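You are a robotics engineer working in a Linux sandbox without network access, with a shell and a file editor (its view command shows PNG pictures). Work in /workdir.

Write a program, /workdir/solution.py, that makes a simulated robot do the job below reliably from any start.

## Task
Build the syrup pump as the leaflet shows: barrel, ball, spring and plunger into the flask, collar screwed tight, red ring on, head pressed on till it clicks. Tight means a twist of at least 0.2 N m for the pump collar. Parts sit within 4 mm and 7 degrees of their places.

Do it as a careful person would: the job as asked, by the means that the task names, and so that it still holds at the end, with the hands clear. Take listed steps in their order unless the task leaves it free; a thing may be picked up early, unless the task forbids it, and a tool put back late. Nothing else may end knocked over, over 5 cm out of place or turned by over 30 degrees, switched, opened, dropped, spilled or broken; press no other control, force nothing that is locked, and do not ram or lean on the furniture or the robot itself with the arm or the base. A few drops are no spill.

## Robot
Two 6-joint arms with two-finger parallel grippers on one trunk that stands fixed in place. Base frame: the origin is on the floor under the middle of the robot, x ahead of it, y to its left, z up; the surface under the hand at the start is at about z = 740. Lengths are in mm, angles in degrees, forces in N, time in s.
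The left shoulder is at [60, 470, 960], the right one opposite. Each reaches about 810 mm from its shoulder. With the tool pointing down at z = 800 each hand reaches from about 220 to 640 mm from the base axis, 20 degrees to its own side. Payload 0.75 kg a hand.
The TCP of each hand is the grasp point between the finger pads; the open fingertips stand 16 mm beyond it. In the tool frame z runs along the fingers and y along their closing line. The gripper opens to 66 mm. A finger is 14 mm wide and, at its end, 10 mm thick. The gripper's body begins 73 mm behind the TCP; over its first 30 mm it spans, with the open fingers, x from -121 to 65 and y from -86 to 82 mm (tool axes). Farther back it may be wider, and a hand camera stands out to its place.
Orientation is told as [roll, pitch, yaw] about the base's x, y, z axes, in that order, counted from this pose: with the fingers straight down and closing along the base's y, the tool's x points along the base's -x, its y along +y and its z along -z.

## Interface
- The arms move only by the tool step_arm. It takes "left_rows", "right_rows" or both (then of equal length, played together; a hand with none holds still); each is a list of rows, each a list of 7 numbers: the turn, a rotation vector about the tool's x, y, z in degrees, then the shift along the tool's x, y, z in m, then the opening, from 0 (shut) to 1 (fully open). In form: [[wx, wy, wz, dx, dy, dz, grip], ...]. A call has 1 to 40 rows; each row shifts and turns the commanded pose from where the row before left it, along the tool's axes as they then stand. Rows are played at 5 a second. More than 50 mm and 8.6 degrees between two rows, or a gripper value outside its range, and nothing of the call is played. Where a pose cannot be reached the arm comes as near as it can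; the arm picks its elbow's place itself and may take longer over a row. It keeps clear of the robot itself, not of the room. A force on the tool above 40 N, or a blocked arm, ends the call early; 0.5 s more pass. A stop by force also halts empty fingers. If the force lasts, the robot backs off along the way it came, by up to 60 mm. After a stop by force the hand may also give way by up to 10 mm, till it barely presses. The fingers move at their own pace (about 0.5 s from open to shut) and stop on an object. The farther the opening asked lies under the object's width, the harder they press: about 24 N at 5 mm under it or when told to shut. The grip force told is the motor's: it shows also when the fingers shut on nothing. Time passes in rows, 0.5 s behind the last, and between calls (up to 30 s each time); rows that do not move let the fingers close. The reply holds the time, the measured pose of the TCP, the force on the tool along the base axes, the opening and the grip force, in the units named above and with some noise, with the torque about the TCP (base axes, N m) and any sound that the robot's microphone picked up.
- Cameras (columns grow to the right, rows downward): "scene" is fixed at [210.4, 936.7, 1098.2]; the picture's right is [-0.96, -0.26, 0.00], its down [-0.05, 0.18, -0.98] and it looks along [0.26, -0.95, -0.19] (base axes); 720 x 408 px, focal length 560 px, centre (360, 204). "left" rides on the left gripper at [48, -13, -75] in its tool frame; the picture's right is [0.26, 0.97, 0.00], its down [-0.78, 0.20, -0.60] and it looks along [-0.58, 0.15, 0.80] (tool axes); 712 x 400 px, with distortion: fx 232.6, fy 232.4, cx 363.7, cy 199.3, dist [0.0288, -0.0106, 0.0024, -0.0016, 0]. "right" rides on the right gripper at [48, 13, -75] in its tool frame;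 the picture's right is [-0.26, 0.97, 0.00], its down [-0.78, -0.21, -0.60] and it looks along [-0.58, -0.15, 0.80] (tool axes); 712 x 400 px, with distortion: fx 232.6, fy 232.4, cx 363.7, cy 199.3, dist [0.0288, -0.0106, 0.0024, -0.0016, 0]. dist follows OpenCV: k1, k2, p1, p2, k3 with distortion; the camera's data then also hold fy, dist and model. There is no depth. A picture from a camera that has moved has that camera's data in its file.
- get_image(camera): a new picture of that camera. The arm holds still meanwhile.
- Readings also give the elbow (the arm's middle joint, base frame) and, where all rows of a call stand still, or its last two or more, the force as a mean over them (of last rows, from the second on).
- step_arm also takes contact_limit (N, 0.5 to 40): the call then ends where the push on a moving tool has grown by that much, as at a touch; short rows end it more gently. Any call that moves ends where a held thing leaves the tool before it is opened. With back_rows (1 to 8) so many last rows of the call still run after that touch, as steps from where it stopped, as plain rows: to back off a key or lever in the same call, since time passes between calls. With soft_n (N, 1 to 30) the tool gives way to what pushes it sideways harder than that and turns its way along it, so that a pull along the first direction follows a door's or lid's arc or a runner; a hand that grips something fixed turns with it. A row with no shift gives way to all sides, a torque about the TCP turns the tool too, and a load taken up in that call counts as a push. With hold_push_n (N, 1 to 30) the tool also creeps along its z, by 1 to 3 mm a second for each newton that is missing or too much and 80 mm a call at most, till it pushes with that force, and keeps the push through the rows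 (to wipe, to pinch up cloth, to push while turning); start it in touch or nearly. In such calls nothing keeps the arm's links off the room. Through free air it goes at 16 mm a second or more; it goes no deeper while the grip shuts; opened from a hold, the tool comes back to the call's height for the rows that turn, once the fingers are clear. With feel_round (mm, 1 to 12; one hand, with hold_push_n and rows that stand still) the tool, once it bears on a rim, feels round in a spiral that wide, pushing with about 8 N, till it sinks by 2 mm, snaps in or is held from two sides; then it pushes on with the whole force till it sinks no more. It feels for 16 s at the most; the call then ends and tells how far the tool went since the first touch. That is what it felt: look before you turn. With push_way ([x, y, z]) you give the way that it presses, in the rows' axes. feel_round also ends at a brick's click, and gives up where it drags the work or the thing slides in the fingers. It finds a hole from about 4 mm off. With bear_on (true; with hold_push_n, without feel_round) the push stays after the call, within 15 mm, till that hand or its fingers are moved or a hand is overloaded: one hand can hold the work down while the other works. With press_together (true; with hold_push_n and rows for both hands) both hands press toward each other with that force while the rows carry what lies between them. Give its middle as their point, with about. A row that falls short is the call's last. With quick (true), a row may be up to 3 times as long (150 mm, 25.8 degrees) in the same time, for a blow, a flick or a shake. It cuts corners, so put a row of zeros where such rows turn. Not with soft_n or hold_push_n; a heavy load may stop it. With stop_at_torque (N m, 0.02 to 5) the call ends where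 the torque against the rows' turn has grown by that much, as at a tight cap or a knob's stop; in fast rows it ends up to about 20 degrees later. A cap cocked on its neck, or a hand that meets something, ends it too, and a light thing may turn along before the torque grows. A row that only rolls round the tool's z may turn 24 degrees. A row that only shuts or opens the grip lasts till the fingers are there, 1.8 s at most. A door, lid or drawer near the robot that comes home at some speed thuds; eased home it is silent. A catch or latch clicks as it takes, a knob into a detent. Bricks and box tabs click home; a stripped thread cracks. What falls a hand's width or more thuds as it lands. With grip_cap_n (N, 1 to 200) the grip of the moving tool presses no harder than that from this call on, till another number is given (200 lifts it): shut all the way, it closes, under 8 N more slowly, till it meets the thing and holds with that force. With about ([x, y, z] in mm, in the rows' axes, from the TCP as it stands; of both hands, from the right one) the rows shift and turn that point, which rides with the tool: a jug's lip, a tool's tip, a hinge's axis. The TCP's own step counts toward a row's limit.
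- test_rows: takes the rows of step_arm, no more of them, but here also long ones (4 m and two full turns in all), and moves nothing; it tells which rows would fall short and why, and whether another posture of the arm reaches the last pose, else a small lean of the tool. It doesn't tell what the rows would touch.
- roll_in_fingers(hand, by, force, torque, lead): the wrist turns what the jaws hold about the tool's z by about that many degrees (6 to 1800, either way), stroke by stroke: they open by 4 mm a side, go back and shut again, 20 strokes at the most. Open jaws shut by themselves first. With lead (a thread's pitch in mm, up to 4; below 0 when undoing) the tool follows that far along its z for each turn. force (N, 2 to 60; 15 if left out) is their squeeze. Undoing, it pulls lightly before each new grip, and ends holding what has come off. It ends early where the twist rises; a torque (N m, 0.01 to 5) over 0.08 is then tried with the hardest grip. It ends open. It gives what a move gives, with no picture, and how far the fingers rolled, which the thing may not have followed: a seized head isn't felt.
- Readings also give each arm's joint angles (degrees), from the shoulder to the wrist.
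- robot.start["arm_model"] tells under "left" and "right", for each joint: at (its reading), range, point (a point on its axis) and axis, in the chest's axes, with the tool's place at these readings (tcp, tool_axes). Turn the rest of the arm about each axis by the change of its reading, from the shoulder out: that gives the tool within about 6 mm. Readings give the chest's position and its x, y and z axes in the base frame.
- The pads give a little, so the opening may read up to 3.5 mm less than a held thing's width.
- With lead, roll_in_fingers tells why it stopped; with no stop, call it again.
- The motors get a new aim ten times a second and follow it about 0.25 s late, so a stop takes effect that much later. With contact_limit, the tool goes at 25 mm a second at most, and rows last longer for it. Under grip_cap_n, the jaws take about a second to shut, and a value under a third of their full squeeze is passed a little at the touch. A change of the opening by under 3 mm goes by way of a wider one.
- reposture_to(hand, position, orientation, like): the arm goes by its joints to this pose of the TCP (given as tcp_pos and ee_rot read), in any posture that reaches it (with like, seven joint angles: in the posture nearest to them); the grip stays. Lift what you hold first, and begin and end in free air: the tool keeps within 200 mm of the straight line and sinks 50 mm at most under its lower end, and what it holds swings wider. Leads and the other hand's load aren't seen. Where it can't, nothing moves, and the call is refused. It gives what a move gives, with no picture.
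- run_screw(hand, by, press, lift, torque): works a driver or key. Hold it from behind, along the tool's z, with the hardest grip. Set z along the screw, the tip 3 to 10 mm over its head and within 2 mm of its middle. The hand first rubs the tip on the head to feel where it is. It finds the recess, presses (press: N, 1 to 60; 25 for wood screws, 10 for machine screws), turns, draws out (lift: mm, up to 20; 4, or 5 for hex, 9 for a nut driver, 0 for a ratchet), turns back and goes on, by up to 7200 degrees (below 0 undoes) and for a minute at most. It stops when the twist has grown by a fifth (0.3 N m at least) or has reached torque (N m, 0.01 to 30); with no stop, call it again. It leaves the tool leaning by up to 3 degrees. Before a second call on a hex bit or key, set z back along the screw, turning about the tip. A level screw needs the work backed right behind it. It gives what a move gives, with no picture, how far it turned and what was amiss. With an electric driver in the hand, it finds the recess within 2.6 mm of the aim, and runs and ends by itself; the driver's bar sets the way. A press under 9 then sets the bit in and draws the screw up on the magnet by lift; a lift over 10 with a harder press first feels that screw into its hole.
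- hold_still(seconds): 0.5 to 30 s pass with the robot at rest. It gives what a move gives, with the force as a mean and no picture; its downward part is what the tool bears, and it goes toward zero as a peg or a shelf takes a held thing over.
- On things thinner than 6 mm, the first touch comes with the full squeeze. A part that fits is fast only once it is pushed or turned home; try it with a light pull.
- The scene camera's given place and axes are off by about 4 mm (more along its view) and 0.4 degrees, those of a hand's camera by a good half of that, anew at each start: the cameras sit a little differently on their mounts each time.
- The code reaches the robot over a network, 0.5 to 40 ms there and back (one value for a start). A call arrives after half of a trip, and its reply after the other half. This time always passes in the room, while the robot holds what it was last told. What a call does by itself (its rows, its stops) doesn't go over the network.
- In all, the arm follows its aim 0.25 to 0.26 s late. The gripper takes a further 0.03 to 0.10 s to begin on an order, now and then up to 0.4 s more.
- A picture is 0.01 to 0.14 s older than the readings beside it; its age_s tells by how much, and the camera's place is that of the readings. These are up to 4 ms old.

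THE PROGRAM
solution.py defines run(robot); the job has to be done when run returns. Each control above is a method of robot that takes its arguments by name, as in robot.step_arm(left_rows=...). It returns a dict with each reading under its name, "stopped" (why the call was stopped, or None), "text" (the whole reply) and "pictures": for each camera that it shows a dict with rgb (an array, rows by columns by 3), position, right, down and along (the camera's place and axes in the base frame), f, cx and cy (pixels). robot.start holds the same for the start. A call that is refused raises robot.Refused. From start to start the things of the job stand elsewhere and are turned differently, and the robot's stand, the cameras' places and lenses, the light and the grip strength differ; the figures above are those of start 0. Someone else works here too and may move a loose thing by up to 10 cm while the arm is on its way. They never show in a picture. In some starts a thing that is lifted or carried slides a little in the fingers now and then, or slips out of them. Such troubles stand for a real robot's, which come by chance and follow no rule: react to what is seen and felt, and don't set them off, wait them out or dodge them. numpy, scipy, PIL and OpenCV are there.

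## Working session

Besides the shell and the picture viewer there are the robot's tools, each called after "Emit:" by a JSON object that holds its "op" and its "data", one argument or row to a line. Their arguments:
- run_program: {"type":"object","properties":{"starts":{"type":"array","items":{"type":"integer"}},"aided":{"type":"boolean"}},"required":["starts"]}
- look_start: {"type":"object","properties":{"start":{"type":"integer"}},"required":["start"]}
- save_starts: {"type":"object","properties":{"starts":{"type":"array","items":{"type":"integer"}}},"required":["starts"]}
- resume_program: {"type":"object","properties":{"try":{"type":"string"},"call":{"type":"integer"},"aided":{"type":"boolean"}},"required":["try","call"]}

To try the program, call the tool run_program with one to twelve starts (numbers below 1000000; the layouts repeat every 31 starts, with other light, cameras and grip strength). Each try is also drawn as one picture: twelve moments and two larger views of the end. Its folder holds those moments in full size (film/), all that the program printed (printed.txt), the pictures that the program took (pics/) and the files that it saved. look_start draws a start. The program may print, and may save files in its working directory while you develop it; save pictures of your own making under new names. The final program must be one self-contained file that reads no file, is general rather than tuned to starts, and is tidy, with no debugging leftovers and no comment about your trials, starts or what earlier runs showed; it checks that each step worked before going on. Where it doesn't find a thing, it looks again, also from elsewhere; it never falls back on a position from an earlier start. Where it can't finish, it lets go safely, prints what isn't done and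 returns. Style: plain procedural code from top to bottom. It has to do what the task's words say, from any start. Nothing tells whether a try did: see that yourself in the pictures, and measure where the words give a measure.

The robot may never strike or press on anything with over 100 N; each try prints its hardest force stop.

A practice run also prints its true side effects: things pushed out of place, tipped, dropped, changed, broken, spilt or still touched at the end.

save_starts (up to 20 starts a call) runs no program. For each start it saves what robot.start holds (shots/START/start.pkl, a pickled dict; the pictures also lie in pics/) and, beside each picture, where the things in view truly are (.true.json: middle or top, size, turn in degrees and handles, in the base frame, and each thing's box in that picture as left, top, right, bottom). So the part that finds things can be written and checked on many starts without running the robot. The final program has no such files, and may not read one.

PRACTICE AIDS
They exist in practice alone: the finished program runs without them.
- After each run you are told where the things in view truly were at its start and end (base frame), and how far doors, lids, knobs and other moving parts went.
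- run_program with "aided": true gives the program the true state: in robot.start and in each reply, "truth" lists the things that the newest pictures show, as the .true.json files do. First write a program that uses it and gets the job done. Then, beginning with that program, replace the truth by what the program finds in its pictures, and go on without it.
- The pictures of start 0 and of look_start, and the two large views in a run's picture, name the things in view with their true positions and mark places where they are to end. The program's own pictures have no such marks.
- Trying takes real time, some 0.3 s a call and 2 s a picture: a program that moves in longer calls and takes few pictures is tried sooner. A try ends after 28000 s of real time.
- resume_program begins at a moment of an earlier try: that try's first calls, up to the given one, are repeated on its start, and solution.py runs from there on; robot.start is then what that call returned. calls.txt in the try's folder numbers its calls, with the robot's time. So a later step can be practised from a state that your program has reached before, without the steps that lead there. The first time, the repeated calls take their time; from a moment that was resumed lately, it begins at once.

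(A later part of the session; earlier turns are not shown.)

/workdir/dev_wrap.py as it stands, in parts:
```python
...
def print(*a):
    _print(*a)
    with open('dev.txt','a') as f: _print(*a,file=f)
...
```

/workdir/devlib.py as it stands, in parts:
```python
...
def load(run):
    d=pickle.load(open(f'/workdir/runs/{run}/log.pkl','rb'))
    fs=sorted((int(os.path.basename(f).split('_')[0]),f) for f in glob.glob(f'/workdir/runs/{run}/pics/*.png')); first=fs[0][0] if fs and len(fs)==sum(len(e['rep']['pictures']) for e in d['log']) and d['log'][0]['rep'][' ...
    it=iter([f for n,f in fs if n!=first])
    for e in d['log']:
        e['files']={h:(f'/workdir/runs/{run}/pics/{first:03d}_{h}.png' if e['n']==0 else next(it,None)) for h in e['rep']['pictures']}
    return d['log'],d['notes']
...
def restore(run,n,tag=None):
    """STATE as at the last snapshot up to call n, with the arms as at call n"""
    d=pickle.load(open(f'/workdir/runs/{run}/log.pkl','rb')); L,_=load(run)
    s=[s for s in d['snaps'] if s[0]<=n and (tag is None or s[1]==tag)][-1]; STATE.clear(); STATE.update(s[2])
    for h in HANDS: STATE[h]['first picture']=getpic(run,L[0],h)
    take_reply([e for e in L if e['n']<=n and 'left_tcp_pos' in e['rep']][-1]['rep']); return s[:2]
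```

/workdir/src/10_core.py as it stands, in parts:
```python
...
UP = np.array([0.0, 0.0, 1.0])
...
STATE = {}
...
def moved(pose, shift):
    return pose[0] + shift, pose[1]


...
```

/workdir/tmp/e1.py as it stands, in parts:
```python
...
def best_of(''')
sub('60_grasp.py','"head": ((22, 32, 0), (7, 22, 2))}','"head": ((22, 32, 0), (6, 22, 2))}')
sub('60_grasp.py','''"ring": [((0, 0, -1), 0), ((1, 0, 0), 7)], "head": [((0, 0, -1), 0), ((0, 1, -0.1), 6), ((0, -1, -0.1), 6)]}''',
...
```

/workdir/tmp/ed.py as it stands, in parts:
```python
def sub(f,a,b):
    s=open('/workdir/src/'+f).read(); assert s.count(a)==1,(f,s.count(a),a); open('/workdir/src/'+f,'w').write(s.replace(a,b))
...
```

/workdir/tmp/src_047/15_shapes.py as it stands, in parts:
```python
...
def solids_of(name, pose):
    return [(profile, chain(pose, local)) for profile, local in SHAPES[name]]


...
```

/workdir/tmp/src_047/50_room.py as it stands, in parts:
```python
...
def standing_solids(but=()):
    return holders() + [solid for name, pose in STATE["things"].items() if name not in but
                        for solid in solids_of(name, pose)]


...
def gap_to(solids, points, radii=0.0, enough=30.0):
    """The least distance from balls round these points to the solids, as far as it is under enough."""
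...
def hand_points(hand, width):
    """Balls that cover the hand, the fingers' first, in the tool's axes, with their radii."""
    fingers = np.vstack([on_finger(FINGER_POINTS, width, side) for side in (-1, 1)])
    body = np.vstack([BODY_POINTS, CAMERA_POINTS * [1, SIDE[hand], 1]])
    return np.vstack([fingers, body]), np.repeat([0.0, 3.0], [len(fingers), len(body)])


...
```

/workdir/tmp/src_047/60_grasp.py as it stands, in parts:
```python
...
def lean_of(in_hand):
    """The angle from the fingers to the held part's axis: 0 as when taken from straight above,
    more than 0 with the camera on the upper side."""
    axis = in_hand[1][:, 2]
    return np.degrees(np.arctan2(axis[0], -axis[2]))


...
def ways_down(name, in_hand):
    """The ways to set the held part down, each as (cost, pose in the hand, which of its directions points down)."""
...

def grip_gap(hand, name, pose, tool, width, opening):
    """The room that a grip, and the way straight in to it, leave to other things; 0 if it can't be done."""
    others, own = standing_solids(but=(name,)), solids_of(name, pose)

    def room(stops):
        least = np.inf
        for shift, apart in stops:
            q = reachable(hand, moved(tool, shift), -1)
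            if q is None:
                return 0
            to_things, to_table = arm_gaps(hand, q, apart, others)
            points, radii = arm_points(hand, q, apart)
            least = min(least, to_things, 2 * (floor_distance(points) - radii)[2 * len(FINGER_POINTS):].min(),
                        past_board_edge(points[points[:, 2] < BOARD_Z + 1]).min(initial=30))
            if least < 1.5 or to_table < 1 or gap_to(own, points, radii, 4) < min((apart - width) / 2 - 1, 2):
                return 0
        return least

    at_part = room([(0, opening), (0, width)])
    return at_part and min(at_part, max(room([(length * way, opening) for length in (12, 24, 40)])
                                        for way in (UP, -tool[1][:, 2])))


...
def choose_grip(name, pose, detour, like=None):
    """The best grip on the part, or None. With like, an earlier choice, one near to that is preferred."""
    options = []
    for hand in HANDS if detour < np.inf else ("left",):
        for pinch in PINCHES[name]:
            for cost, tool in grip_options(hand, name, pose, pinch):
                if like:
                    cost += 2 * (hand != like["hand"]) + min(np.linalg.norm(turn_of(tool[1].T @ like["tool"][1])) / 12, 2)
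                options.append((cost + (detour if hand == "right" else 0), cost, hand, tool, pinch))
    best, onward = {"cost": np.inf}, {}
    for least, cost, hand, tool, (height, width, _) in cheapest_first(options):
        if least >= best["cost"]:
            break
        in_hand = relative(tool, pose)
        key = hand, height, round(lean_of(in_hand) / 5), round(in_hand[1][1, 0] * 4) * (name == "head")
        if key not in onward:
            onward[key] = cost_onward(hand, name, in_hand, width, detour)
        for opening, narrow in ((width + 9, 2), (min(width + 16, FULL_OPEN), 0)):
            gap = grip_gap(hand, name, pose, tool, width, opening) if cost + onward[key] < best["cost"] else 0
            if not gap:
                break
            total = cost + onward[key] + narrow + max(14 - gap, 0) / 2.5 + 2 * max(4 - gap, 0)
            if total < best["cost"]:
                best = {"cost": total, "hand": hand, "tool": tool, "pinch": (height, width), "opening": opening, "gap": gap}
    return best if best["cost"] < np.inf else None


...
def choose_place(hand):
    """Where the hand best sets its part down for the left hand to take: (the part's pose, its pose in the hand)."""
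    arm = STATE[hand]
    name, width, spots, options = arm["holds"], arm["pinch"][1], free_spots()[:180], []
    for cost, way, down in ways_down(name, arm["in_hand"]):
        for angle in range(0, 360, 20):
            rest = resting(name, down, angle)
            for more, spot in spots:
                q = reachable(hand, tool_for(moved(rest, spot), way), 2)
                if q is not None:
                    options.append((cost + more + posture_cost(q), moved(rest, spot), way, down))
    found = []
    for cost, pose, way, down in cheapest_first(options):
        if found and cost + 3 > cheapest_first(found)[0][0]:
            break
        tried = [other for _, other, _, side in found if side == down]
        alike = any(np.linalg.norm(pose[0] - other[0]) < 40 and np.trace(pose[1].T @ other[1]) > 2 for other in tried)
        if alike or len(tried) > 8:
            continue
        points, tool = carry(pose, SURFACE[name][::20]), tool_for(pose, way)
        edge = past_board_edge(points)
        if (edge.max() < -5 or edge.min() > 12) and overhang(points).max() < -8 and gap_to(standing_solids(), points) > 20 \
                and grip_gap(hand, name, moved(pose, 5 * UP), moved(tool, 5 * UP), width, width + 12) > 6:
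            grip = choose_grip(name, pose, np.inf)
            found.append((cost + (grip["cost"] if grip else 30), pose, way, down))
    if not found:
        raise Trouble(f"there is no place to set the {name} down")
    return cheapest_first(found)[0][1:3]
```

```bash
cd /workdir; cat > tmp/t2.py <<'EOF'
from devlib import *
run='048_start239'; D=pickle.load(open(f'/workdir/runs/{run}/log.pkl','rb'))
ns=[s[0] for s in D['snaps'] if s[1]=='down']; print(ns)
n=ns[-5]; print(restore(run,n,'down'))
arm=STATE['right']; print(arm['in_hand'],arm['pinch'],lean_of(arm['in_hand']))
name,width='head',arm['pinch'][1]
own=solids_of(name,arm['in_hand'])
for apart in (width,width+6,width+9,width+12,width+16,width+24):
    p,r=hand_points('right',apart)
    print(apart,gap_to(own,p,r,30), min((apart-width)/2-1,2))
    for sh in (12,24,40):
        print('   back',sh,gap_to(own,p-[0,0,sh],r,30))
EOF
./py tmp/t2.py; cat src/50_room.py; grep -n "head" runs/048_start239/dev.txt | head -30
```

```text
[89, 165, 230, 295, 367, 609, 609, 609, 609, 609, 609, 609, 609, 609, 609, 609, 609, 609, 609, 609, 609, 609, 609, 609, 609, 609, 609, 609, 610, 611, 611]
(609, 'down')
(array([-8.33,  0.09, 24.33]), array([[-0.57,  0.59,  0.56],
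       [ 0.72,  0.69,  0.  ],
       [-0.39,  0.41, -0.83]])) (22, 32) 34.3477936038155
32 -1.290810923224524 -1.0
   back 12 -0.17440904817541103
   back 24 4.744938969802101
   back 40 18.136793678586184
38 -0.596987724859491 2.0
   back 12 2.233876312284603
   back 24 5.779443682038115
   back 40 18.15382418904163
41 0.1411531235096768 2
   back 12 3.030962118727949
   back 24 6.323295140284166
   back 40 18.125870069879788
44 0.9943746871779409 2
   back 12 3.8870512050692287
   back 24 6.941149863121941
   back 40 18.12613252418255
48 2.2254692564068144 2
   back 12 5.090539567965555
   back 24 7.859465228221865
   back 40 18.203441682121856
56 4.832860159789995 2
   back 12 7.147778319373424
   back 24 9.935855845682577
   back 40 18.617284792843577


# ---------------------------------------------------------------- keeping clear of things

HOLDERS = ((105, 5, 13, 8), (105, -75, 8, 45), (20, 40, 4.5, 11), (-100, 5, 4.5, 11), (-100, -75, 6.5, 12))
LEAFLET_HALF_WIDTH, LEAFLET_DEPTH, LEAFLET_HEIGHT = 210.0, 198.0, 267.0
LEAFLET_SLOPE = np.array([0.5, 0.0, 0.866])
STAND_FRONT, STAND_TOP = 190.0, 850.0


def box_points(low, high, spacing):
    lines = [np.linspace(a, b, int((b - a) / spacing) + 2) for a, b in zip(low, high)]
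    grid = np.stack(np.meshgrid(*lines), -1).reshape(-1, 3)
    return grid[((grid == low) | (grid == high)).any(1)]


def finger_points():
    points = []
    for z in (17, 13, 8, 2, -5, -13, -22, -31, -40, -50, -62, -73):
        low = np.interp(z, [-60, 17], [-29, -1.5])
        high = np.interp(z, [-73, -58, -43, -38, 17], [20, 28, 28, 20, 9])
        inner, outer = np.interp(z, [-60, 17], [7, 0]), np.interp(z, [-40, 17], [27.5, 4])
        points += [(x, y, z) for x in np.linspace(low, high, 3 if z > 0 else 4) for y in (inner, outer)]
    return np.array(points)


FINGER_POINTS = finger_points()
BODY_POINTS = np.vstack([box_points((-29, -80, -106), (24, 80, -74), 18), box_points((-116, -30, -130), (-70, 30, -92), 20),
                         box_points((-28, -28, -215), (28, 28, -120), 28)])
CAMERA_POINTS = box_points((42, -23, -93), (63, -4, -73), 11)


def board_pose():
    return np.r_[STATE["board"][:2], BOARD_Z], about_z(STATE["board"][2])


def past_board_edge(points):
    place, axes = board_pose()
    return (abs(((points - place) @ axes)[..., :2]) - BOARD_HALF).max(-1)


def sure_corner():
    """The table's own edges aren't known, but it reaches at least as far to the front and right as the board."""
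    return carry(board_pose(), np.c_[BOARD_HALF * [[-1, -1], [-1, 1], [1, -1]], np.zeros(3)]).min(0)


def overhang(points):
    """How far the points may lie beyond the table's edge."""
    return (sure_corner() - points)[..., :2].max(-1)


def floor_under(points):
    return np.where(past_board_edge(points) < 0, BOARD_Z, TABLE_Z)


def holders():
    return [rod(*carry(board_pose(), [(x, y, 0), (x, y, height)]), radius) for x, y, radius, height in HOLDERS]


def standing_solids(but=()):
    return holders() + [solid for name, pose in STATE["things"].items() if name not in but
                        for solid in solids_of(name, pose)]


def leaflet_distance(points):
    if STATE["leaflet"] is None:
        return np.full(len(points), 100.0)
    place, axes = STATE["leaflet"]
    x, y, z = ((points - place) @ axes).T
    front = z * LEAFLET_SLOPE[0] - x * LEAFLET_SLOPE[2]
    return np.max([front, abs(y) - LEAFLET_HALF_WIDTH, z - LEAFLET_HEIGHT, x - LEAFLET_DEPTH], 0)


def floor_distance(points):
    return np.minimum(points[:, 2] - TABLE_Z, np.maximum(points[:, 2] - BOARD_Z, past_board_edge(points)))


def gap_to(solids, points, radii=0.0, enough=30.0):
    """The least distance from balls round these points to the solids, as far as it is under enough."""
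    radii = np.broadcast_to(radii, len(points))
    for solid in solids:
        profile, (place, axes) = solid
        middle = profile[:, 1].max() / 2
        near = np.linalg.norm(points - place - middle * axes[:, 2], axis=1) - radii \
            < np.hypot(profile[:, 0].max(), middle) + enough
        if near.any():
            enough = min(enough, (distance_to(solid, points[near]) - radii[near]).min())
    return enough


def hand_points(hand, width):
    """Balls that cover the hand, the fingers' first, in the tool's axes, with their radii."""
    fingers = np.vstack([on_finger(FINGER_POINTS, width, side) for side in (-1, 1)])
    body = np.vstack([BODY_POINTS, CAMERA_POINTS * [1, SIDE[hand], 1]])
    return np.vstack([fingers, body]), np.repeat([0.0, 3.0], [len(fingers), len(body)])


def arm_points(hand, q, width):
    """Balls that cover the hand and the forearm, with their radii."""
    elbow, wrist, axes, _ = links(hand, q + joint_error(hand, q))
    points, radii = hand_points(hand, width)
    points = carry((wrist + WRIST_TO_TCP * axes[:, 2], axes), points)
    return np.vstack([points, np.linspace(wrist, elbow, 9)]), np.r_[radii, np.full(9, 40.0)]


def arm_gaps(hand, q, width, solids, load=None):
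    """How far the arm, with the points of its load, is from the things, and how far from the table."""
    points, radii = arm_points(hand, q, width)
    if load is not None:
        points, radii = np.vstack([points, carry(true_pose(hand, q), load)]), np.r_[radii, np.zeros(len(load))]
    stand = np.maximum(points[:, 0] - STAND_FRONT, points[:, 2] - STAND_TOP)
    room = (np.minimum(leaflet_distance(points) - np.where(radii > 0, 8, 2), stand) - radii).min()
    return gap_to(solids, points, radii, min(room, 30.0)), (floor_distance(points) - radii).min()
1:[70 78s] found {'flask': [384.0, 210.0, 815.0], 'ring': [352.0, -4.0, 755.0], 'ball': [476.0, -259.0, 754.0], 'collar': [452.0, -305.0, 750.0], 'head': [668.0, -128.0, 755.0], 'barrel': [535.0, -179.0, 760.0], 'plunger': [507.0, -123.0, 785.0], 'spring': [543.0, -91.0, 763.0]}
133:[589 808s] == add head
134:[597 821s] sight head moved [-0.19  1.9   2.46] ax [-0. -0.  1.] like 0.53
136:[609 836s] load head like 0.50 d [ 0.42  0.2  -1.96] lean 35.0>34.3 y 0.3 w 30.8 <err [-6.8  3.2  4.9] tilt 0/4>
137:[609 836s] took head [('right', 30.8, 33.0)]
139:there is no place to set the head down
142:there is no place to set the head down
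145:there is no place to set the head down
148:there is no place to set the head down
151:there is no place to set the head down
154:there is no place to set the head down
157:there is no place to set the head down
160:there is no place to set the head down
163:there is no place to set the head down
166:there is no place to set the head down
169:there is no place to set the head down
172:there is no place to set the head down
175:there is no place to set the head down
178:there is no place to set the head down
181:there is no place to set the head down
184:there is no place to set the head down
187:there is no place to set the head down
190:there is no place to set the head down
193:there is no place to set the head down
196:there is no place to set the head down
199:there is no place to set the head down
202:there is no place to set the head down
205:there is no place to set the head down
207:Not done: head, because the head could not be put on
210:there is no place to set the head down
```

```bash
cd /workdir/tmp; cat ed.py; cat > e.py <<'EOF'
from ed import *
f='60_grasp.py'
sub(f,'''def grip_gap(hand, name, pose, tool, width, opening):
    """The room that a grip, and the way straight in to it, leave to other things; 0 if it can't be done."""
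    others, own = standing_solids(but=(name,)), solids_of(name, pose)
''','''def grip_gap(hand, name, own, tool, width, opening):
    """The room that a grip on the solids own, and the way in to it, leave to other things; 0 if it can't be done."""
    others = standing_solids(but=(name,))
''')
sub(f,'''    best, onward = {"cost": np.inf}, {}
''','''    best, onward, own = {"cost": np.inf}, {}, solids_of(name, pose)
''')
sub(f,"gap = grip_gap(hand, name, pose, tool, width, opening)","gap = grip_gap(hand, name, own, tool, width, opening)")
sub(f,"grip_gap(hand, name, moved(pose, 5 * UP), moved(tool, 5 * UP), width, width + 12)","grip_gap(hand, name, [], moved(tool, 5 * UP), width, width + 12)")
sub(f,'''    for cost, way, down in ways_down(name, arm["in_hand"]):
''','''    as_held = (45, arm["in_hand"], tuple(arm["in_hand"][1][2]))
    for cost, way, down in ways_down(name, arm["in_hand"]) + [as_held]:
''')
EOF
python3 e.py; cd ..; grep -n "grip_gap" src/*.py dev_wrap.py; cat build.sh final.sh; cat exp/lean.py; cat src/65_find.py
```

```text
def sub(f,a,b):
    s=open('/workdir/src/'+f).read(); assert s.count(a)==1,(f,s.count(a),a); open('/workdir/src/'+f,'w').write(s.replace(a,b))
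def cut(f,start,end,new):
    s=open('/workdir/src/'+f).read(); assert s.count(start)==1,(f,start); i=s.index(start); j=s.index(end,i+1) if end else len(s); open('/workdir/src/'+f,'w').write(s[:i]+new+s[j:])
src/60_grasp.py:157:def grip_gap(hand, name, own, tool, width, opening):
src/60_grasp.py:204:            gap = grip_gap(hand, name, own, tool, width, opening) if cost + onward[key] < best["cost"] else 0
src/60_grasp.py:300:                and grip_gap(hand, name, [], moved(tool, 5 * UP), width, width + 12) > 6:
#!/bin/bash
# build.sh [extra files...] : development build
cat src/*.py "$@" dev_wrap.py > solution.py
python3 -m py_compile solution.py
#!/bin/bash
cat src/*.py > solution.py
python3 -m py_compile solution.py && md5sum solution.py
def _resume(robot):
    d=_pickle.load(open('/workdir/runs/043_start208/log.pkl','rb'))
    s=[s for s in d['snaps'] if s[1]=='take plunger'][1]
    STATE.clear(); STATE.update(s[2]); STATE['robot']=robot
    p=_pickle.load(open('/workdir/tmp/fp208.pkl','rb'))
    for h in HANDS: STATE[h]['first picture']=p[h]
    take_reply(robot.start)
    for name in ORDER[3:]:
        add_part(name)
        if name=='collar': tighten()
        if name=='head': finish_head()
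        print(name,'done')
    stand_down()


# ---------------------------------------------------------------- finding things

SEARCH_CENTRE, SEARCH_REACH = np.array([485.0, -10.0, 0.0]), np.array([275.0, 440.0, 0.0])
CELL = 2.0

# The ways in which a part may lie: which of its own directions points down, and how many headings are tried.
RESTS = {"barrel": [((1, 0, -0.065), 48)], "ball": [((0, 0, -1), 1)],
         "spring": [((0, 0, -1), 1), ((1, 0, 0), 15)], "plunger": [((1, 0, 0.055), 36)],
         "collar": [((0, 0, -1), 1), ((0, 0, 1), 1), ((1, 0, 0), 9)], "ring": [((0, 0, -1), 1), ((1, 0, 0), 9)],
         "head": [((0, 0, -1), 24), ((0, 0, 1), 24), ((0.2, 0.96, -0.2), 24), ((0.2, -0.96, -0.2), 24)]}
LIKELY = 0.22
WHITE = ("barrel", "plunger")


def on_sheet(across, up):
    return np.multiply.outer(across, [0, 1, 0]) + np.multiply.outer(up, LEAFLET_SLOPE)


def find_leaflet(views):
    """Finds the leaflet by its drawing of the pump from above, and its heading by its ruled lines."""
    x, y, _ = circle(20).T
    round_about = np.vstack([on_sheet(-y, x)] * 2)
    middle = on_sheet(-100, 56)
    disc = np.vstack([on_sheet(radius * x, radius * y) for radius in (31, 13.5)])
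    spot, shifts = np.array([620, 90, TABLE_Z + middle[2]]), shifts_within((180, 330, 0), 3)
    scores = np.concatenate([agreement(views, lambda view: (spot + disc, round_about), some, 2)
                             for some in np.array_split(shifts, 20)])
    if scores.max() < 0.22:
        return None
    across, up = np.meshgrid(np.arange(-190, 200, 10), [7, 16, 103, 190, 277, 308])
    points = np.vstack([disc + middle, on_sheet(across.ravel(), up.ravel())])
    tangents = np.vstack([round_about, on_sheet(np.ones(up.size), np.zeros(up.size))])
    spot, shifts, tries = spot + shifts[scores.argmax()], shifts_within((6, 6, 0), 2), []
    for angle in np.arange(-20, 21):
        pose = spot - about_z(angle) @ middle, about_z(angle)
        scores = agreement(views, lambda view: (carry(pose, points), tangents @ pose[1].T), shifts, 2)
        tries.append((scores.max(), moved(pose, shifts[scores.argmax()])))
    return best_of(tries)[0][1]


def upright_places(name, views, centre, reach):
    """The few places at which the pictures best show the edges of this thing standing upright."""
    found = []
    for tile in shifts_within(reach + 40, 80) + [*centre[:2], TABLE_Z]:
        score, shift = best_shift(views, solids_of(name, (tile, np.eye(3))), shifts_within((40, 40, 0), 5), 3.5)
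        found.append((score, tile + shift))
    return [place for _, place in best_of(found, 6)]


def find_flask(views, centre, reach):
    """The place at which the pictures show the flask, or None."""
    tries = []
    for place in upright_places("flask", views, centre, reach):
        score, shift = best_shift(views, solids_of("flask", (place, np.eye(3))), shifts_within((9, 9, 0), 1.5), 1.2)
        tries.append((score, place + shift))
    score, place = best_of(tries)[0]
    return place if score > 0.2 else None


def open_to_table(view, name):
    """1 where neither the fingers, the leaflet's drawings nor things other than this part are in the way."""
    mask = np.ones_like(free_of_fingers(view))
    sheet = on_sheet(*(grid.ravel() for grid in np.meshgrid(np.linspace(-210, 210, 9), np.linspace(22, 308, 7))))
    blot_out(mask, view, carry(STATE["leaflet"], sheet), view["pose"])
    blot_out_solids(mask, view, standing_solids(but=(name,)), view["pose"])
    return free_of_fingers(view) * (cv2.erode(mask, np.ones((9, 9))) if name == "spring" else mask)


def fine_pattern(view):
    """How strongly each spot of the picture is patterned in two directions."""
    across, down = (slope.mean(2) for slope in slopes_of(view))
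    xx, yy, xy = (blur(product, 2.5) for product in (across * across, down * down, across * down))
    return np.sqrt(np.maximum((xx + yy) / 2 - np.hypot((xx - yy) / 2, xy), 0))


def marks_at(name, views, points):
    """The colours, or for the spring the pattern, that the pictures agree on at each point, and how many show it."""
    picture_of, share = (fine_pattern, 0.4) if name == "spring" else (whitened, 0.5)
    values, count = [], 0
    for view in views:
        pixels = project(view, points)
        shown = sample(open_to_table(view, name), pixels) > 0.99
        values.append(np.where(shown[..., None], sample(picture_of(view), pixels).reshape(points.shape[:-1] + (-1,)), 99))
        count = count + shown
    values = np.array(values)
    values.sort(0)
    rank = np.maximum(count - 1, 0)[None, ..., None] * share
    fused = sum(np.take_along_axis(values, near(rank).astype(int), 0)[0] for near in (np.floor, np.ceil)) / 2
    return np.where(count[..., None] > 0, fused, 1).astype(np.float32), count


def clue_from(name, marks):
    """From 0 to 1, how much the marks speak for a patterned, red, blue or black part."""
    if name == "spring":
        return np.clip(1.6 * marks[..., 0] / (marks[..., 0] + 0.012) - 0.3, 0, 1)
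    red, green, blue = np.moveaxis(marks, -1, 0)
    if name == "ring":
        return np.clip(((red - green) / (red + green + 0.1) - 0.15) / 0.2, 0, 1)
    if name == "ball":
        return np.clip(((blue - red) / (blue + red + 0.1) - 0.2) / 0.2, 0, 1)
    return np.clip((0.42 - marks.max(-1)) / 0.12, 0, 1)


def clues(name, views, grid):
    """From 0 to 1, how much each point of the grid looks like this part."""
    taken = (leaflet_distance(grid.reshape(-1, 3)) < 0).reshape(grid.shape[:2]).astype(np.uint8)
    for solid in standing_solids(but=(name,)):
        fill_hull(taken, (surface_points([solid], 4) - grid[0, 0])[:, 1::-1] / CELL, 1)
    if name == "spring":
        taken = cv2.dilate(taken, np.ones((5, 5)))
    marks, count = marks_at(name, views, grid)
    if name in WHITE:
        disc = cv2.getStructuringElement(cv2.MORPH_ELLIPSE, (17, 17))
        lighter = np.min([cv2.morphologyEx(blur(marks[..., 0] + lift * (past_board_edge(grid) < 0), 0.8), cv2.MORPH_TOPHAT, disc)
                          for lift in (0, 0.38)], 0)
        clue = np.clip(1.4 * lighter / (lighter + 0.1) - 0.1, 0, 1)
    else:
        clue = clue_from(name, marks)
    return (clue * np.minimum(count / min(len(views), 2), 1) * (taken == 0)).astype(np.float32)


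def appearance(name, pose, views):
    """From 0 to 1, how much the pictures show the part's colour or pattern within its outline; 0.4 if they can't tell."""
    marks, count = marks_at(name, views, carry(pose, SURFACE[name][::7]))
    count = count * (name not in WHITE)
    return (clue_from(name, marks) @ count + 8) / (count.sum() + 20)


def footprint(name, pose):
    """A filter that answers to the part's shape from above."""
    cells = np.round(carry(pose, SURFACE[name])[:, :2] / CELL).astype(int)
    half = abs(cells).max() + 6
    inside = np.zeros((2 * half + 1,) * 2, np.uint8)
    inside[tuple((cells + half).T)] = 1
    rim = cv2.dilate(inside, np.ones((11, 11))) - cv2.dilate(inside, np.ones((5, 5)))
    return (inside / inside.sum() - 0.6 * rim / rim.sum()).astype(np.float32)


def rests_of(name):
    return [resting(name, down, 360 * k / count) for down, count in RESTS[name] for k in range(count)]


def askew_in_cup():
    """The poses of a plunger that has been knocked but still leans in its cup."""
    upright = holders()[0][1]
    return [nudged(upright, np.r_[0, 0, 2, tilt * heading(angle)], 0) for tilt in (10, 19) for angle in range(0, 360, 20)]


def is_ruled_out(name, pose):
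    """Whether two close looks have already missed the part at this place."""
    return sum(other == name and np.linalg.norm(place - middle_of(name, pose)) < 20 for other, place in STATE["ruled_out"]) > 1


def candidates(name, views, centre, reach):
    """Poses at which the part may lie, each after how well it answers to the clues."""
    grid = (shifts_within(reach, CELL) + [*centre[:2], 0]).reshape(2 * int(reach[0] / CELL) + 1, -1, 3)
    grid[..., 2] = floor_under(grid)
    found, maps = [], {}
    for pose in rests_of(name):
        height = 5 * round(middle_of(name, pose)[2] / 5)
        if height not in maps:
            maps[height] = clues(name, views, grid + height * UP)
        answer = cv2.filter2D(maps[height], -1, footprint(name, pose), borderType=cv2.BORDER_CONSTANT)
        answer[grid[..., 0] < sure_corner()[0] - 45] = -1
        apart = int(HEIGHT[name] / 6) + 6
        for _ in range(4):
            i, j = np.unravel_index(answer.argmax(), answer.shape)
            found.append((float(answer[i, j]), moved(pose, grid[i, j])))
            answer[max(i - apart, 0):i + apart + 1, max(j - apart, 0):j + apart + 1] = -1
    kept = []
    for answer, pose in best_of(found, 400):
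        alike = sum(np.linalg.norm(other[0] - pose[0]) < 25 and other[1][2] @ pose[1][2] > 0.9 for _, other in kept)
        if answer > 0.15 and alike < 2 and len(kept) < 60 and not is_ruled_out(name, pose):
            kept.append((answer, pose))
    if name == "plunger":
        kept += [(0.6, (np.r_[place[:2], floor_under(place)], np.eye(3)))
                 for place in upright_places(name, views, centre, reach)]
        kept += [(0.5, pose) for pose in askew_in_cup()]
    return kept


def variations(name, pose):
    """Other ways in which the part may lie at the same place."""
    middle = middle_of(name, pose)
    poses = [moved(rest, np.r_[middle[:2], floor_under(middle)]) for rest in rests_of(name)]
    if name == "plunger" and distance_to(holders()[0], pose[0][None])[0] < 10:
        poses += askew_in_cup()
    if abs(past_board_edge(middle)) < 25 and name not in ("ball", "spring"):
        poses += [nudged(pose, np.r_[0, 0, 0, tilt * heading(angle)], HEIGHT[name] / 2)
                  for tilt in ((5,) if name == "barrel" else (18, 36)) for angle in range(0, 360, 45)]
    return poses


def clearest(name, pose, views, count=6):
    """The views that show most of the part."""
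    points = carry(pose, SURFACE[name][::len(SURFACE[name]) // 40])
    shown = [sample(free_of_fingers(view), project(view, points)).sum() / np.linalg.norm(view["pose"][0] - pose[0])
             * (1 - 0.9 * hidden_by(solids_of("flask", STATE["things"]["flask"])[0], points, view["pose"][0]).mean())
             for view in views]
    return [views[k] for k in np.argsort(shown)[::-1][:count] if shown[k] > 0]


def likeness(name, pose, views, blockers):
    """How well the pictures bear out the part at this pose; over LIKELY they do."""
    score = best_shift(views, solids_of(name, pose), np.zeros((1, 3)), 1.2, blockers)[0]
    return 1.4 * score if name == "spring" else score


def along_coils(pose, views):
    """The pose of a spring that is seen from the side, slid along its axis to where the pictures are finely patterned."""
    heights, slides = np.arange(-45.0, 46), np.arange(-16, 17)
    scores = -0.12 * len(views) * abs(slides)
    for view in views:
        pixels = project(view, carry(pose, np.outer(heights + 15, UP)))
        pattern = sample(fine_pattern(view), pixels)
        slant = np.radians(angle_between(pose[1][:, 2], view["pose"][0] - middle_of("spring", pose)))
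        covered = abs(heights - slides[:, None]) < 17 + 7.6 / max(abs(np.tan(slant)), 0.5)
        scores = scores + covered @ ((pattern / (pattern + 0.012) - 0.37) * sample(free_of_fingers(view), pixels))
    return moved(pose, slides[scores.argmax()] * pose[1][:, 2])


def refine(name, pose, views):
    """Fits a loose part to the pictures. Returns its likeness and its pose."""
    blockers = in_front_of(name)
    if name == "spring":
        pose = along_coils(pose, views) if abs(pose[1][2, 2]) < 0.5 else pose
        pose = moved(pose, best_shift(views, solids_of(name, pose), shifts_within((2, 2, 1), 1), 1.2, blockers)[1])
        spread, reaches = [1, 1, 1, 0.5, 0.5, 6], (2, 1.5)
    else:
        spread, reaches = [5, 5, 3] + [0.01 if name == "ball" else 12] * 3, (4, 3, 3, 2, 1.5)
    x, _, _ = fit_pose(views, lambda x: solids_of(name, nudged(pose, x, HEIGHT[name] / 2)), spread, reaches, None, blockers, 0.6)
    pose = nudged(pose, x, HEIGHT[name] / 2)
    return likeness(name, pose, views, blockers), pose


def best_fit(name, guesses, views, slack=6, sigma=2):
    """Tries guesses (credit, pose) against the pictures. Returns the best as (likeness + credit, credit, pose)."""
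    blockers, tried = standing_solids(but=(name,)), []
    for credit, pose in guesses:
        chosen = clearest(name, pose, views)
        if chosen and gap_to(blockers[len(HOLDERS):], middle_of(name, pose)[None]) > 2:
            score, shift = best_shift(chosen, solids_of(name, pose), shifts_within((slack, slack, 2), 2), sigma, blockers)
            tried.append((score + credit, credit, moved(pose, shift), chosen))
    fits = [(-1, 0, None)]
    for _, credit, pose, chosen in best_of(tried, 4):
        score, pose = refine(name, pose, chosen)
        fits.append((score + credit, credit, pose))
    return best_of(fits)[0]


def find_part(name, views, centre, reach):
    """The pose at which the pictures show this part, or None."""
    guesses = [(0.3 * answer, pose) for answer, pose in candidates(name, views, centre, reach)]
    score, credit, pose = best_fit(name, guesses, views)
    if pose is not None:
        others = best_fit(name, [(credit, other) for other in variations(name, pose)], views, 8)
        score, credit, pose = best_of([(score, credit, pose), others])[0]
    return pose if score > (0.26 if name == "spring" else 0.38) else None
```

```bash
cd /workdir; cat dev_wrap.py; cat src/66_search.py; ls tmp/*.pkl; ls runs/048_start239 | head; ls shots | head -50
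```

```text
# ---- development only
import pickle as _pickle, traceback as _tb, time as _time, copy as _copy
class _Rec:
    def __init__(s,r): s.r=r; s.start=r.start; s.Refused=r.Refused; s.log=[]; s.n=0; s.t=0; s._put('start',{},r.start)
    def _put(s,name,kw,rep):
        s.t=rep.get('time',s.t)
        d={k:v for k,v in rep.items() if k!='pictures'}; d['pictures']={c:{k:v for k,v in p.items() if k!='rgb'} for c,p in (rep.get('pictures') or {}).items()}
        s.log.append(dict(n=s.n,name=name,kw=kw,rep=d,cal={h:{k:np.copy(v) for k,v in STATE[h].items() if k in('offsets','flex','mount','command','q','width')} for h in HANDS if h in STATE}))
        if rep.get('heard') or rep.get('stopped'): _say('!!',name,rep.get('heard'),rep.get('stopped'))
    def __getattr__(s,name):
        def f(**kw):
            s.n+=1; rep=getattr(s.r,name)(**kw); s._put(name,kw,rep); return rep
        return f
NOTES=[]; SNAPS=[]; _R=[]
def _say(*a):
    if _R:
        with open('dev.txt','a') as f: _print(f'[{_R[0].n} {_R[0].t:.0f}s]',*a,file=f)
import builtins as _b
_print=_b.print
def print(*a):
    _print(*a)
    with open('dev.txt','a') as f: _print(*a,file=f)
def truth(name):
    for e in _R[0].log[::-1]:
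        for t in e['rep'].get('truth') or []:
            if name==t['name'].split()[-1]: return t
def _tr(name):
    t,f=truth(name),truth('flask')
    if not t or not f: return ''
    d=np.array(t['centre'],float)-f['centre']+[0,0,75]
    if name=='head': d-=19.5*heading(t['yaw']-90)
    return f"<true d{d[:2]} low {d[2]-HEIGHT[name]/2:.1f} tilt {t['tilt']} relyaw {wrap(t['yaw']-f['yaw']):.0f}>"
def _inh(h,n):
    t=truth(n)
    if not t: return ''
    P=chain(tool_pose(h),STATE[h]['in_hand']); c=carry(P,[19.5*(n=='head'),0,HEIGHT[n]/2])
    return f"<err {(c-t['centre']).round(1)} tilt {angle_between(P[1][:,2],UP):.0f}/{t['tilt']}>"
def _snap(tag):
    s={k:_copy.deepcopy(v) for k,v in STATE.items() if k not in('robot','reply','left','right')}
    for h in HANDS: s[h]={k:_copy.deepcopy(v) for k,v in STATE[h].items() if k!='first picture'}
    SNAPS.append((_R[0].n,tag,s))
def _note(tag,views,solids):
    for v in views: NOTES.append((tag,v.get('n'),v['pose'],solids))
def _hook(name,before=None,after=None):
    f=globals()[name]
    def g(*a,**k):
        c=before(*a,**k) if before else None
        r=f(*a,**k)
        if after: after(r,c,*a,**k)
        return r
    globals()[name]=g
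def _p(name,pose): return f"{middle_of(name,pose)} ax{pose[1][:,2]}"
def _hooks():
    T=lambda: STATE['things']
    _hook('look',None,lambda r,c,h: r.update(n=_R[0].n))
    _hook('first_look',None,lambda r,c: _say('found',{n:middle_of(n,p).round().tolist() for n,p in T().items()}))
    _hook('add_part',lambda n:(_snap('add '+n),_say('== add',n)))
    _hook('tighten',lambda:(_snap('tighten'),_say('== tighten')))
    _hook('finish_head',lambda:(_snap('finish'),_say('== finish head')))
    _hook('search',lambda n:(_snap('search '+n),_say('search',n)),lambda r,c,n:_say('  ->',_p(n,T()[n])))
    _hook('take',lambda n,d:_snap('take '+n),lambda r,c,n,d:_say('took',n,[(h,STATE[h]['width'],STATE['reply'][h+'_gripper_force']) for h in HANDS if STATE[h]['holds']]))
    _hook('choose_grip',None,lambda g,c,n,p,d,like=None: like and _say('grip',g and f"{g['hand']} cost {g['cost']:.1f} gap {g['gap']:.1f} pinch {g['pinch']} tilt {angle_between(g['tool'][1][:,2],-UP):.0f}"))
    _hook('sight_part',lambda n,V:(_snap('sight '+n),T()[n])[1],lambda r,c,n,V:(_note('part '+n,V,solids_of(n,r)),_say('sight',n,'moved',middle_of(n,r)-middle_of(n,c),'ax',r[1][:,2],'like %.2f'%likeness(n,r,V,standing_solids(but=(n,))))))
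    def ld(r,c,h,V):
        a=STATE[h]; n=a['holds']; _say('load',n,'like %.2f'%r,'d',carry(a['in_hand'],(0,0,a['pinch'][0]))-carry(c,(0,0,a['pinch'][0])),'lean %.1f>%.1f'%(lean_of(c),lean_of(a['in_hand'])),'y %.1f'%np.degrees(a['in_hand'][1][1,2]),'w',a['width'],_inh(h,n))
        _note('load '+n,V[-1:],solids_of(n,chain(true_pose(h,V[-1]['q']),a['in_hand'])))
    _hook('sight_load',lambda h,V:STATE[h]['in_hand'],ld)
    _hook('sight_pump',lambda V:(_snap('pump'),T()['flask'][0])[1],lambda r,c,V:(_note('pump',V,pump_solids()),_say('pump',r,'d',T()['flask'][0]-c,'like %.2f'%best_shift(V,pump_solids(but=('flask',)) or pump_solids(),np.zeros((1,3)),1.2,[s for n in STATE['unchecked']+['flask']*bool(STATE['built']) for s in solids_of(n,T()[n])])[0],T()['plunger'][1][:,2] if 'plunger' in STATE['built'] else '')))
    _hook('sight_on_pump',None,lambda r,c,n,V:(_note('on '+n,V,solids_of(n,r[1])),_say('on pump',n,r[0],'at',r[1][0]-T()['flask'][0],'tilt %.1f'%angle_between(r[1][1][:,2],UP),'yaw %.1f'%bearing(r[1][1][:,0]),'like %.2f'%likeness(n,r[1],V,standing_solids(but=(n,))),_tr(n))))
    _hook('bore_colours',None,lambda r,c,v:(_note('bore '+STATE['unchecked'][0],[v],solids_of('barrel',T()['barrel'])),_say('bore',np.array(r))))
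    _hook('is_in_bore',None,lambda r,c,n:_say('in bore',n,r,_tr(n)))
    _hook('choose_shove',None,lambda r,c,n,d:_say('SHOVE',n,r[:3],'tilt %.0f'%angle_between(r[3][1][:,2],-UP)))
    _hook('put_on',lambda n,p:(_snap('put '+n),_say('put on',n,'lean %.0f'%lean_of(p[1]),'angle',p[2],'end',p[3])))
    _hook('put_down',lambda h:(_snap('down'),_say('put down',h)))
    _hook('let_go',lambda h,p:_say('let go',STATE[h]['holds'],'held at',middle_of(STATE[h]['holds'],chain(tool_pose(h),STATE[h]['in_hand']))-middle_of(STATE[h]['holds'],p),'F',STATE['reply'][h+'_ft_force']))
    _hook('settle',None,lambda r,c,*a,**k: (np.hypot(*r[:2])>1.3 or abs(r[2])>3) and _say('settle left',r))
    _hook('screw_stroke',lambda *a:_R[0].n,lambda r,c,*a:_say('stroke twist',r,'tq',' '.join('%d'%round(100*e['rep']['left_torque'][2]) for e in _R[0].log[c:] if 'left_rows' in e['kw'] and e['kw']['left_rows'][0][6]==0),'grip',max(e['rep'].get('left_gripper_force',0) for e in _R[0].log[c:])))
    _hook('find_label',None,lambda r,c:_say('label',r,'true',truth('flask') and wrap(truth('flask')['yaw']-90)))
    _hook('press_home',None,lambda r,c:_say('pressed',r,STATE['reply']['left_ft_force']))
    _hook('regain',lambda:_say('regain'))
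_run=run
def run(robot):
    np.set_printoptions(precision=2,suppress=True,linewidth=200)
    open('dev.txt','w').close(); r=_Rec(robot); _R[:]=[r]; NOTES.clear(); SNAPS.clear(); t=_time.process_time()
    if not globals().get('_HOOKED'): _hooks(); globals()['_HOOKED']=True
    try: (globals().get('_resume') or _run)(r)
    except Exception: print(_tb.format_exc())
    finally:
        _say('END cpu %.0f'%(_time.process_time()-t))
        _pickle.dump(dict(log=r.log,notes=NOTES,snaps=SNAPS),open('log.pkl','wb'))


# ---------------------------------------------------------------- looking round

LOOKOUTS = {"left": [[70, -3, 121, -42, 52, 99], [55, 32, 59, 8, 95, 40], [63, 36, 50, 0, 80, 60],
                     [54, 45, 39, -15, 71, 28], [42, 3, 110, 43, 49, -58], [2, 6, 107, 46, 63, -73],
                     [22, -2, 105, 8, 71, -84], [40, 5, 106, -27, 45, -24]],
            "right": [[60, -25, 134, -40, 62, 18], [36, 16, 91, 17, 52, 76], [57, 33, 63, -24, 82, 91],
                      [57, 51, 31, -25, 78, 61], [46, 41, 37, 3, 98, 7], [42, 29, 67, -16, 106, -69],
                      [25, 6, 109, 52, 41, -45], [22, 4, 107, 31, 39, -20]]}
OTHER_LOOKOUTS = ([7, -9, 0, 0, 0, 0], [-7, -9, 0, 0, 0, 0])
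LABEL_ARC = 91


def tour(hand, offset):
    """Views of the table from the hand's lookouts, with this offset to the joints."""
    arm, views = STATE[hand], []
    if not arm["holds"]:
        set_grip(hand, 0)
    for q in np.add(LOOKOUTS[hand], offset, dtype=float):
        if is_clear(hand, [q], arm["width"], standing_solids(), load_of(hand), 15, 15):
            travel(hand, q)
            views.append(look(hand))
    return views


def survey(offset):
    views = []
    for hand in HANDS:
        park(OTHER[hand])
        views += tour(hand, offset)
    park("right")
    return views


def views_round(place, radius, height):
    """Views of a place from those sides that the nearer arm can reach."""
    hand = min(HANDS, key=lambda hand: np.linalg.norm(place - shoulder(hand)))
    park(OTHER[hand])
    set_grip(hand, FULL_OPEN)
    inward = bearing(shoulder(hand) - place)
    views = [look_from(hand, place + radius * heading(inward + angle) + height * UP, place)
             for angle in (-150, -95, -35, 35, 95, 150)]
    return [view for view in views if view]


def on_floor(name, pose):
    """The pose made upright if it nearly is, and set on the floor if it is near to it."""
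    axis = pose[1][:, 2]
    upright = UP if axis[2] > 0 else -UP
    if angle_between(axis, upright) < 7:
        pose = nudged(pose, np.r_[0, 0, 0, np.degrees(np.cross(axis, upright))], HEIGHT[name] / 2)
    gap = floor_distance(carry(pose, SURFACE[name])).min()
    return moved(pose, -gap * UP) if gap < 20 else pose


def first_look():
    """Calibrates arms and cameras, and finds the board, the leaflet, the flask and the parts."""
    views, open_fingers = [], {hand: [make_view(hand, STATE[hand]["first picture"])] for hand in HANDS}
    for hand in HANDS:
        park(hand)
        renew_command(hand)
    for hand in HANDS:
        views += tour(hand, 0)
        for width in (30, FULL_OPEN):
            set_grip(hand, width)
            open_fingers[hand].append(look(hand))
        calibrate_mount(hand, open_fingers[hand])
        park(hand)
    for offset in (None,) + OTHER_LOOKOUTS:
        views += survey(offset) if offset else []
        if calibrate_joints(views):
            STATE["leaflet"], flask = find_leaflet(views), find_flask(views, SEARCH_CENTRE, SEARCH_REACH)
            if STATE["leaflet"] is not None and flask is not None:
                break
    else:
        raise Hopeless("the board, the leaflet or the flask is not to be seen")
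    STATE["things"]["flask"] = flask, np.eye(3)
    for name in ("ring", "ball", "collar", "head", "barrel", "plunger", "spring"):
        pose = find_part(name, views, SEARCH_CENTRE, SEARCH_REACH)
        if pose is not None:
            STATE["things"][name] = on_floor(name, pose)


def search(name):
    """Looks for a part round the place where it was last, then all over the table, then behind the flask."""
    near = np.array([135.0, 135.0, 0.0])
    for where in ("last place", 0, "flask", *OTHER_LOOKOUTS):
        if where == "last place" and name not in STATE["last place"]:
            continue
        if where in ("last place", "flask"):
            centre = STATE["last place"][name] if where == "last place" else STATE["things"]["flask"][0]
            centre = np.r_[centre[:2], TABLE_Z]
            views, reach = views_round(centre, 120, 250), near
        else:
            views, centre, reach = survey(where), SEARCH_CENTRE, SEARCH_REACH + [30, 60, 0]
        pose = find_part(name, views, centre, reach) if views else None
        if pose is not None:
            STATE["things"][name] = on_floor(name, pose)
            return
    raise Hopeless(f"the {name} is not to be found")


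def lose_sight_of(name, place):
    STATE["things"].pop(name, None)
    STATE["last place"][name] = place


def sight_part(name, views):
    """Fits a loose part and its neighbours to close views. Returns the part's pose as these views have it."""
    things = STATE["things"]
    guesses = [(0.03, things[name])] + [(0, pose) for pose in variations(name, things[name])]
    score, credit, pose = best_fit(name, guesses, views, 14, 3.5)
    if pose is None or score - credit + 0.4 * (appearance(name, pose, views) - 0.4) < LIKELY:
        STATE["ruled_out"].append((name, middle_of(name, things[name])))
        lose_sight_of(name, middle_of(name, things[name]))
        raise Trouble(f"the {name} is not where it was")
    things[name] = on_floor(name, pose)
    for other in set(things) - {name, "flask", *STATE["built"]}:
        if gap_to(solids_of(other, things[other]), carry(pose, SURFACE[name][::20]), 0, 50) < 50:
            score, _, fitted = best_fit(other, [(0, things[other])], views, 6, 3.5)
            if score > 1.5 * LIKELY:
                things[other] = on_floor(other, fitted)
    if gap_to(pump_solids(), carry(pose, SURFACE[name][::20]), 0, 50) < 50:
        score, shift = best_shift(views, pump_solids(), shifts_within((6, 6, 0), 1), 2, toll=0.005)
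        if score > LIKELY:
            shift_thing("flask", shift)
    return moved(things[name], (middle_of(name, pose) - middle_of(name, things[name])) * [1, 1, name != "spring"])


def sight_load(hand, views):
    """Fits the held part's pose in the hand to these views."""
    arm = STATE[hand]
    name, (height, width) = arm["holds"], arm["pinch"]
    if not grips(hand, width):
        raise Trouble(f"the {hand} hand is empty")
    own = [{**{key: view[key] for key in ("hand", "rgb", "width", "lens")}, "pose": camera_in_tool(hand), "load": [],
            "white": table_colour(view)} for view in views]
    start, slack, spread, leans = arm["in_hand"], (10, 0, 10), [1.5, 0.7, 1.5, 1, 3, 1], range(-54, 55, 3)
    if name == "ball":
        slack, spread, leans = (5, 0, 0), [1.5, 0.7, 0.01, 0.01, 0.01, 0.01], [0]
    elif name == "spring":
        spread, leans = [0.2, 0.2, 0.01, 0.01, 0.01, 0.01], [0]
        if abs(start[1][2, 2]) < 0.5:
            start, slack = along_coils(start, own), (3, 0, 0)
    tries = []
    for lean in leans:
        pose = nudged(start, [0, 0, 0, 0, lean, 0], height)
        score, shift = best_shift(own, solids_of(name, pose), shifts_within(slack, 1), 2.5, toll=0.006)
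        tries.append((score - (0.002 if name == "barrel" else 0.005) * abs(lean), moved(pose, shift)))
    pose = best_of(tries)[0][1]
    x = fit_pose(own, lambda x: solids_of(name, nudged(pose, x, height)), spread, (4, 3, 2, 1.5), looseness=0.1)[0]
    arm["in_hand"] = nudged(pose, x, height)
    for view in views:
        view["load"] = solids_of(name, arm["in_hand"])
        del view["free"]
    return likeness(name, arm["in_hand"], own, ())


def sight_pump(views):
    """Moves the pump to where these views show its top, and finds how its stem leans. Returns whether they show it."""
    things, loose = STATE["things"], unchecked_solids()
    shift = best_shift(views, pump_solids(), shifts_within((14, 14, 4), 2), 3.5, loose, 0.002)[1]
    top = [(profile, moved(pose, shift)) for profile, pose in pump_solids(but=("flask",)) or pump_solids()]
    hiding = [(profile, moved(pose, shift)) for profile, pose in loose + pump_solids()[:bool(STATE["built"])]]
    x = fit_pose(views, lambda x: [(profile, moved(pose, x)) for profile, pose in top], [2, 2, 2], (5, 3, 2, 1.5, 1.5),
                 None, hiding, 0.1)[0]
    if best_shift(views, [(profile, moved(pose, x)) for profile, pose in top], np.zeros((1, 3)), 1.2, hiding)[0] < 0.16:
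        return False
    shift_thing("flask", shift + x)
    if "plunger" in STATE["built"] and "head" not in things.keys() & {*STATE["built"], *STATE["unchecked"]}:
        stem = things["plunger"]
        x = fit_pose(views, lambda x: solids_of("plunger", nudged(stem, np.r_[x, 0], 0)), [0.5, 0.5, 1, 2, 2],
                     (4, 3, 2, 1.5), None, in_front_of("plunger"), 0.1)[0]
        things["plunger"] = nudged(stem, np.r_[x, 0], 0)
    return True


def misses_pump(view):
    """Whether the view ought to show the pump and doesn't."""
    return len(edges_seen(view, pump_solids(), unchecked_solids(), 5)[0]) > 35 \
        and best_shift([view], pump_solids(), shifts_within((8, 8, 0), 2), 2.5, unchecked_solids())[0] < 0.11


def seek_pump():
    """Looks for the flask all over the table; if it has been moved, the step in hand has to begin anew."""
    STATE["label"] = None
    for offset in OTHER_LOOKOUTS:
        place = find_flask(survey(offset), SEARCH_CENTRE, SEARCH_REACH + [30, 60, 0])
        if place is not None:
            shift = place - STATE["things"]["flask"][0]
            shift_thing("flask", shift)
            if np.linalg.norm(shift) > 12:
                raise Trouble("the flask was not where it had been")
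            return
    raise Hopeless("the flask is not to be found")


def look_at_pump(tool):
    """Has two looks at the pump from near this pose of the left hand; seeks the pump anew if it isn't there."""
    things = STATE["things"]
    wanted = [name for name in STATE["built"] + STATE["unchecked"] if name in things] or ["flask"]
    views = two_looks("left", tool, [solid for name in wanted for solid in solids_of(name, things[name])],
                      standing_solids(but=wanted))
    if STATE["left"]["holds"]:
        sight_load("left", views)
    if not sight_pump(views) or misses_pump(views[-1]):
        seek_pump()
        raise Trouble("the pump could not be made out")
    return views


def sight_on_pump(name, views):
    """Fits a part that should be on the pump. Returns whether the views show it, and its pose."""
    def fits(heights, reach):
        tries = []
        for guess in [on_pump(height, angle) for height in heights for angle in range(0, 360, 10 if name == "head" else 360)]:
            score, shift = best_shift(views, solids_of(name, guess), shifts_within(reach, 1.5), 3, in_front_of(name), 0.002)
            tries.append((score, moved(guess, shift)))
        return [refine(name, pose, views) for _, pose in best_of(tries, 2)]

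    higher = np.arange(150 if name == "spring" else SEAT[name] + 9, ENTRY[name] + 12, 24)
    seated = [] if name == "spring" else fits([SEAT[name], SEAT[name] + UNFASTENED.get(name, 1)], (3, 3, 2))
    score, pose = best_of([(1.2 * score, pose) for score, pose in seated] + fits(higher, (3, 3, 12)))[0]
    return score > 1.1 * LIKELY, pose


def bore_colours(view):
    """In a view straight down the barrel, whether its middle is blue, and how light it is at the least round that."""
    barrel = solids_of("barrel", STATE["things"]["barrel"])
    shift = best_shift([view], barrel, shifts_within((4, 4, 0), 0.25), 1.2, in_front_of("barrel"))[1]
    rings = carry(moved(on_pump(90), shift), np.linspace(0.5, 9.5, 19)[:, None, None] * circle(36))
    red, _, blue = np.moveaxis(sample(blur(whitened(view), 0.5), project(view, rings)), -1, 0)
    grey = red[14:][(blue[14:] < 1.3 * red[14:] + 0.02) & (red[14:] > 0)]
    return blue[3:9].mean() > 1.3 * red[3:9].mean() + 0.005, np.percentile(grey, 15) if len(grey) else 0


def is_in_bore(name):
    """Looks down the barrel: the ball shows blue, and the spring's coils hide the dark floor round the ball."""
    mouth = on_pump(ENTRY[name])[0]
    for view in filter(None, (look_from("left", mouth + height * UP, mouth) for height in (110, 135, 160))):
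        blue, floor = bore_colours(view)
        if name == "ball":
            STATE["bare floor"] = floor
        if blue and (name == "ball" or floor > (1.25 if STATE["slipped"] else 1.03) * STATE["bare floor"]):
            return True
    return False


def label_votes(view):
    """For each heading round the flask, how much this view speaks for (above 0) or against the label's brown band."""
    flask = STATE["things"]["flask"]
    flask = moved(flask, best_shift([view], solids_of("flask", flask), shifts_within((6, 6, 0), 0.5), 1.5, toll=0.004)[1])
    points = carry(flask, 47.5 * circle(360) + np.arange(68, 90, 3)[:, None, None] * UP)
    pixels = project(view, points)
    red, _, blue = np.moveaxis(sample(blur(whitened(view), 0.7), pixels), -1, 0)
    brown = np.clip((((red - blue) / (red + blue + 0.05)).max(0) - 0.09) / 0.05, -1, 1)
    facing = (unit(view["pose"][0] - points[3]) * circle(360)).sum(1)
    return brown * np.maximum(facing - facing.max() / 4, 0) * (sample(free_of_fingers(view), pixels) > 0.99).all(0)


def find_label():
    """The heading of the flask's label."""
    middle = on_pump(78)[0]
    set_grip("left", FULL_OPEN)
    votes, side = np.zeros(360), bearing(shoulder("left") - middle)
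    for _ in range(7):
        eyes = [middle + radius * heading(side + aside) + height * UP
                for aside in (0, 20, -20, 40, -40, 60, -60, 85, -85) for radius, height in ((170, 150), (130, 170), (100, 190))]
        view = next(filter(None, (look_from("left", eye, middle) for eye in eyes)), None)
        if view:
            votes += label_votes(view)
        within = LABEL_ARC * ndimage.uniform_filter1d(votes, LABEL_ARC, mode="wrap")
        label = (within + 0.01 * ndimage.gaussian_filter1d(within, 30, mode="wrap")).argmax()
        if within[label] > 5 and abs(wrap(label - side)) < 15:
            return label
        side = label
    raise Trouble("the label is not to be seen")
tmp/bore.pkl
tmp/fing.pkl
tmp/fit1.pkl
tmp/fp208.pkl
tmp/gone.pkl
tmp/lab.pkl
tmp/pairs.pkl
tmp/ph_head.pkl
tmp/ph_spring.pkl
tmp/rim2.pkl
tmp/state_s13.pkl
tmp/state_s13b.pkl
tmp/state_s13c.pkl
tmp/state_s13d.pkl
tmp/state_s13e.pkl
tmp/state_s13f.pkl
tmp/state_s13g.pkl
tmp/state_s13h.pkl
calls.txt
dev.txt
film
film.png
log.pkl
pics
printed.txt
solution.py
0
1
10
11
12
13
14
15
16
17
18
19
2
20
21
22
23
24
25
26
27
28
29
3
30
4
5
6
7
8
9
```

Emit:
{"op": "save_starts", "data": {
  "starts": [239]
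}}

```text
shots/239: start.pkl, pics/000_scene.true.json, pics/000_right.true.json, pics/000_left.true.json
```

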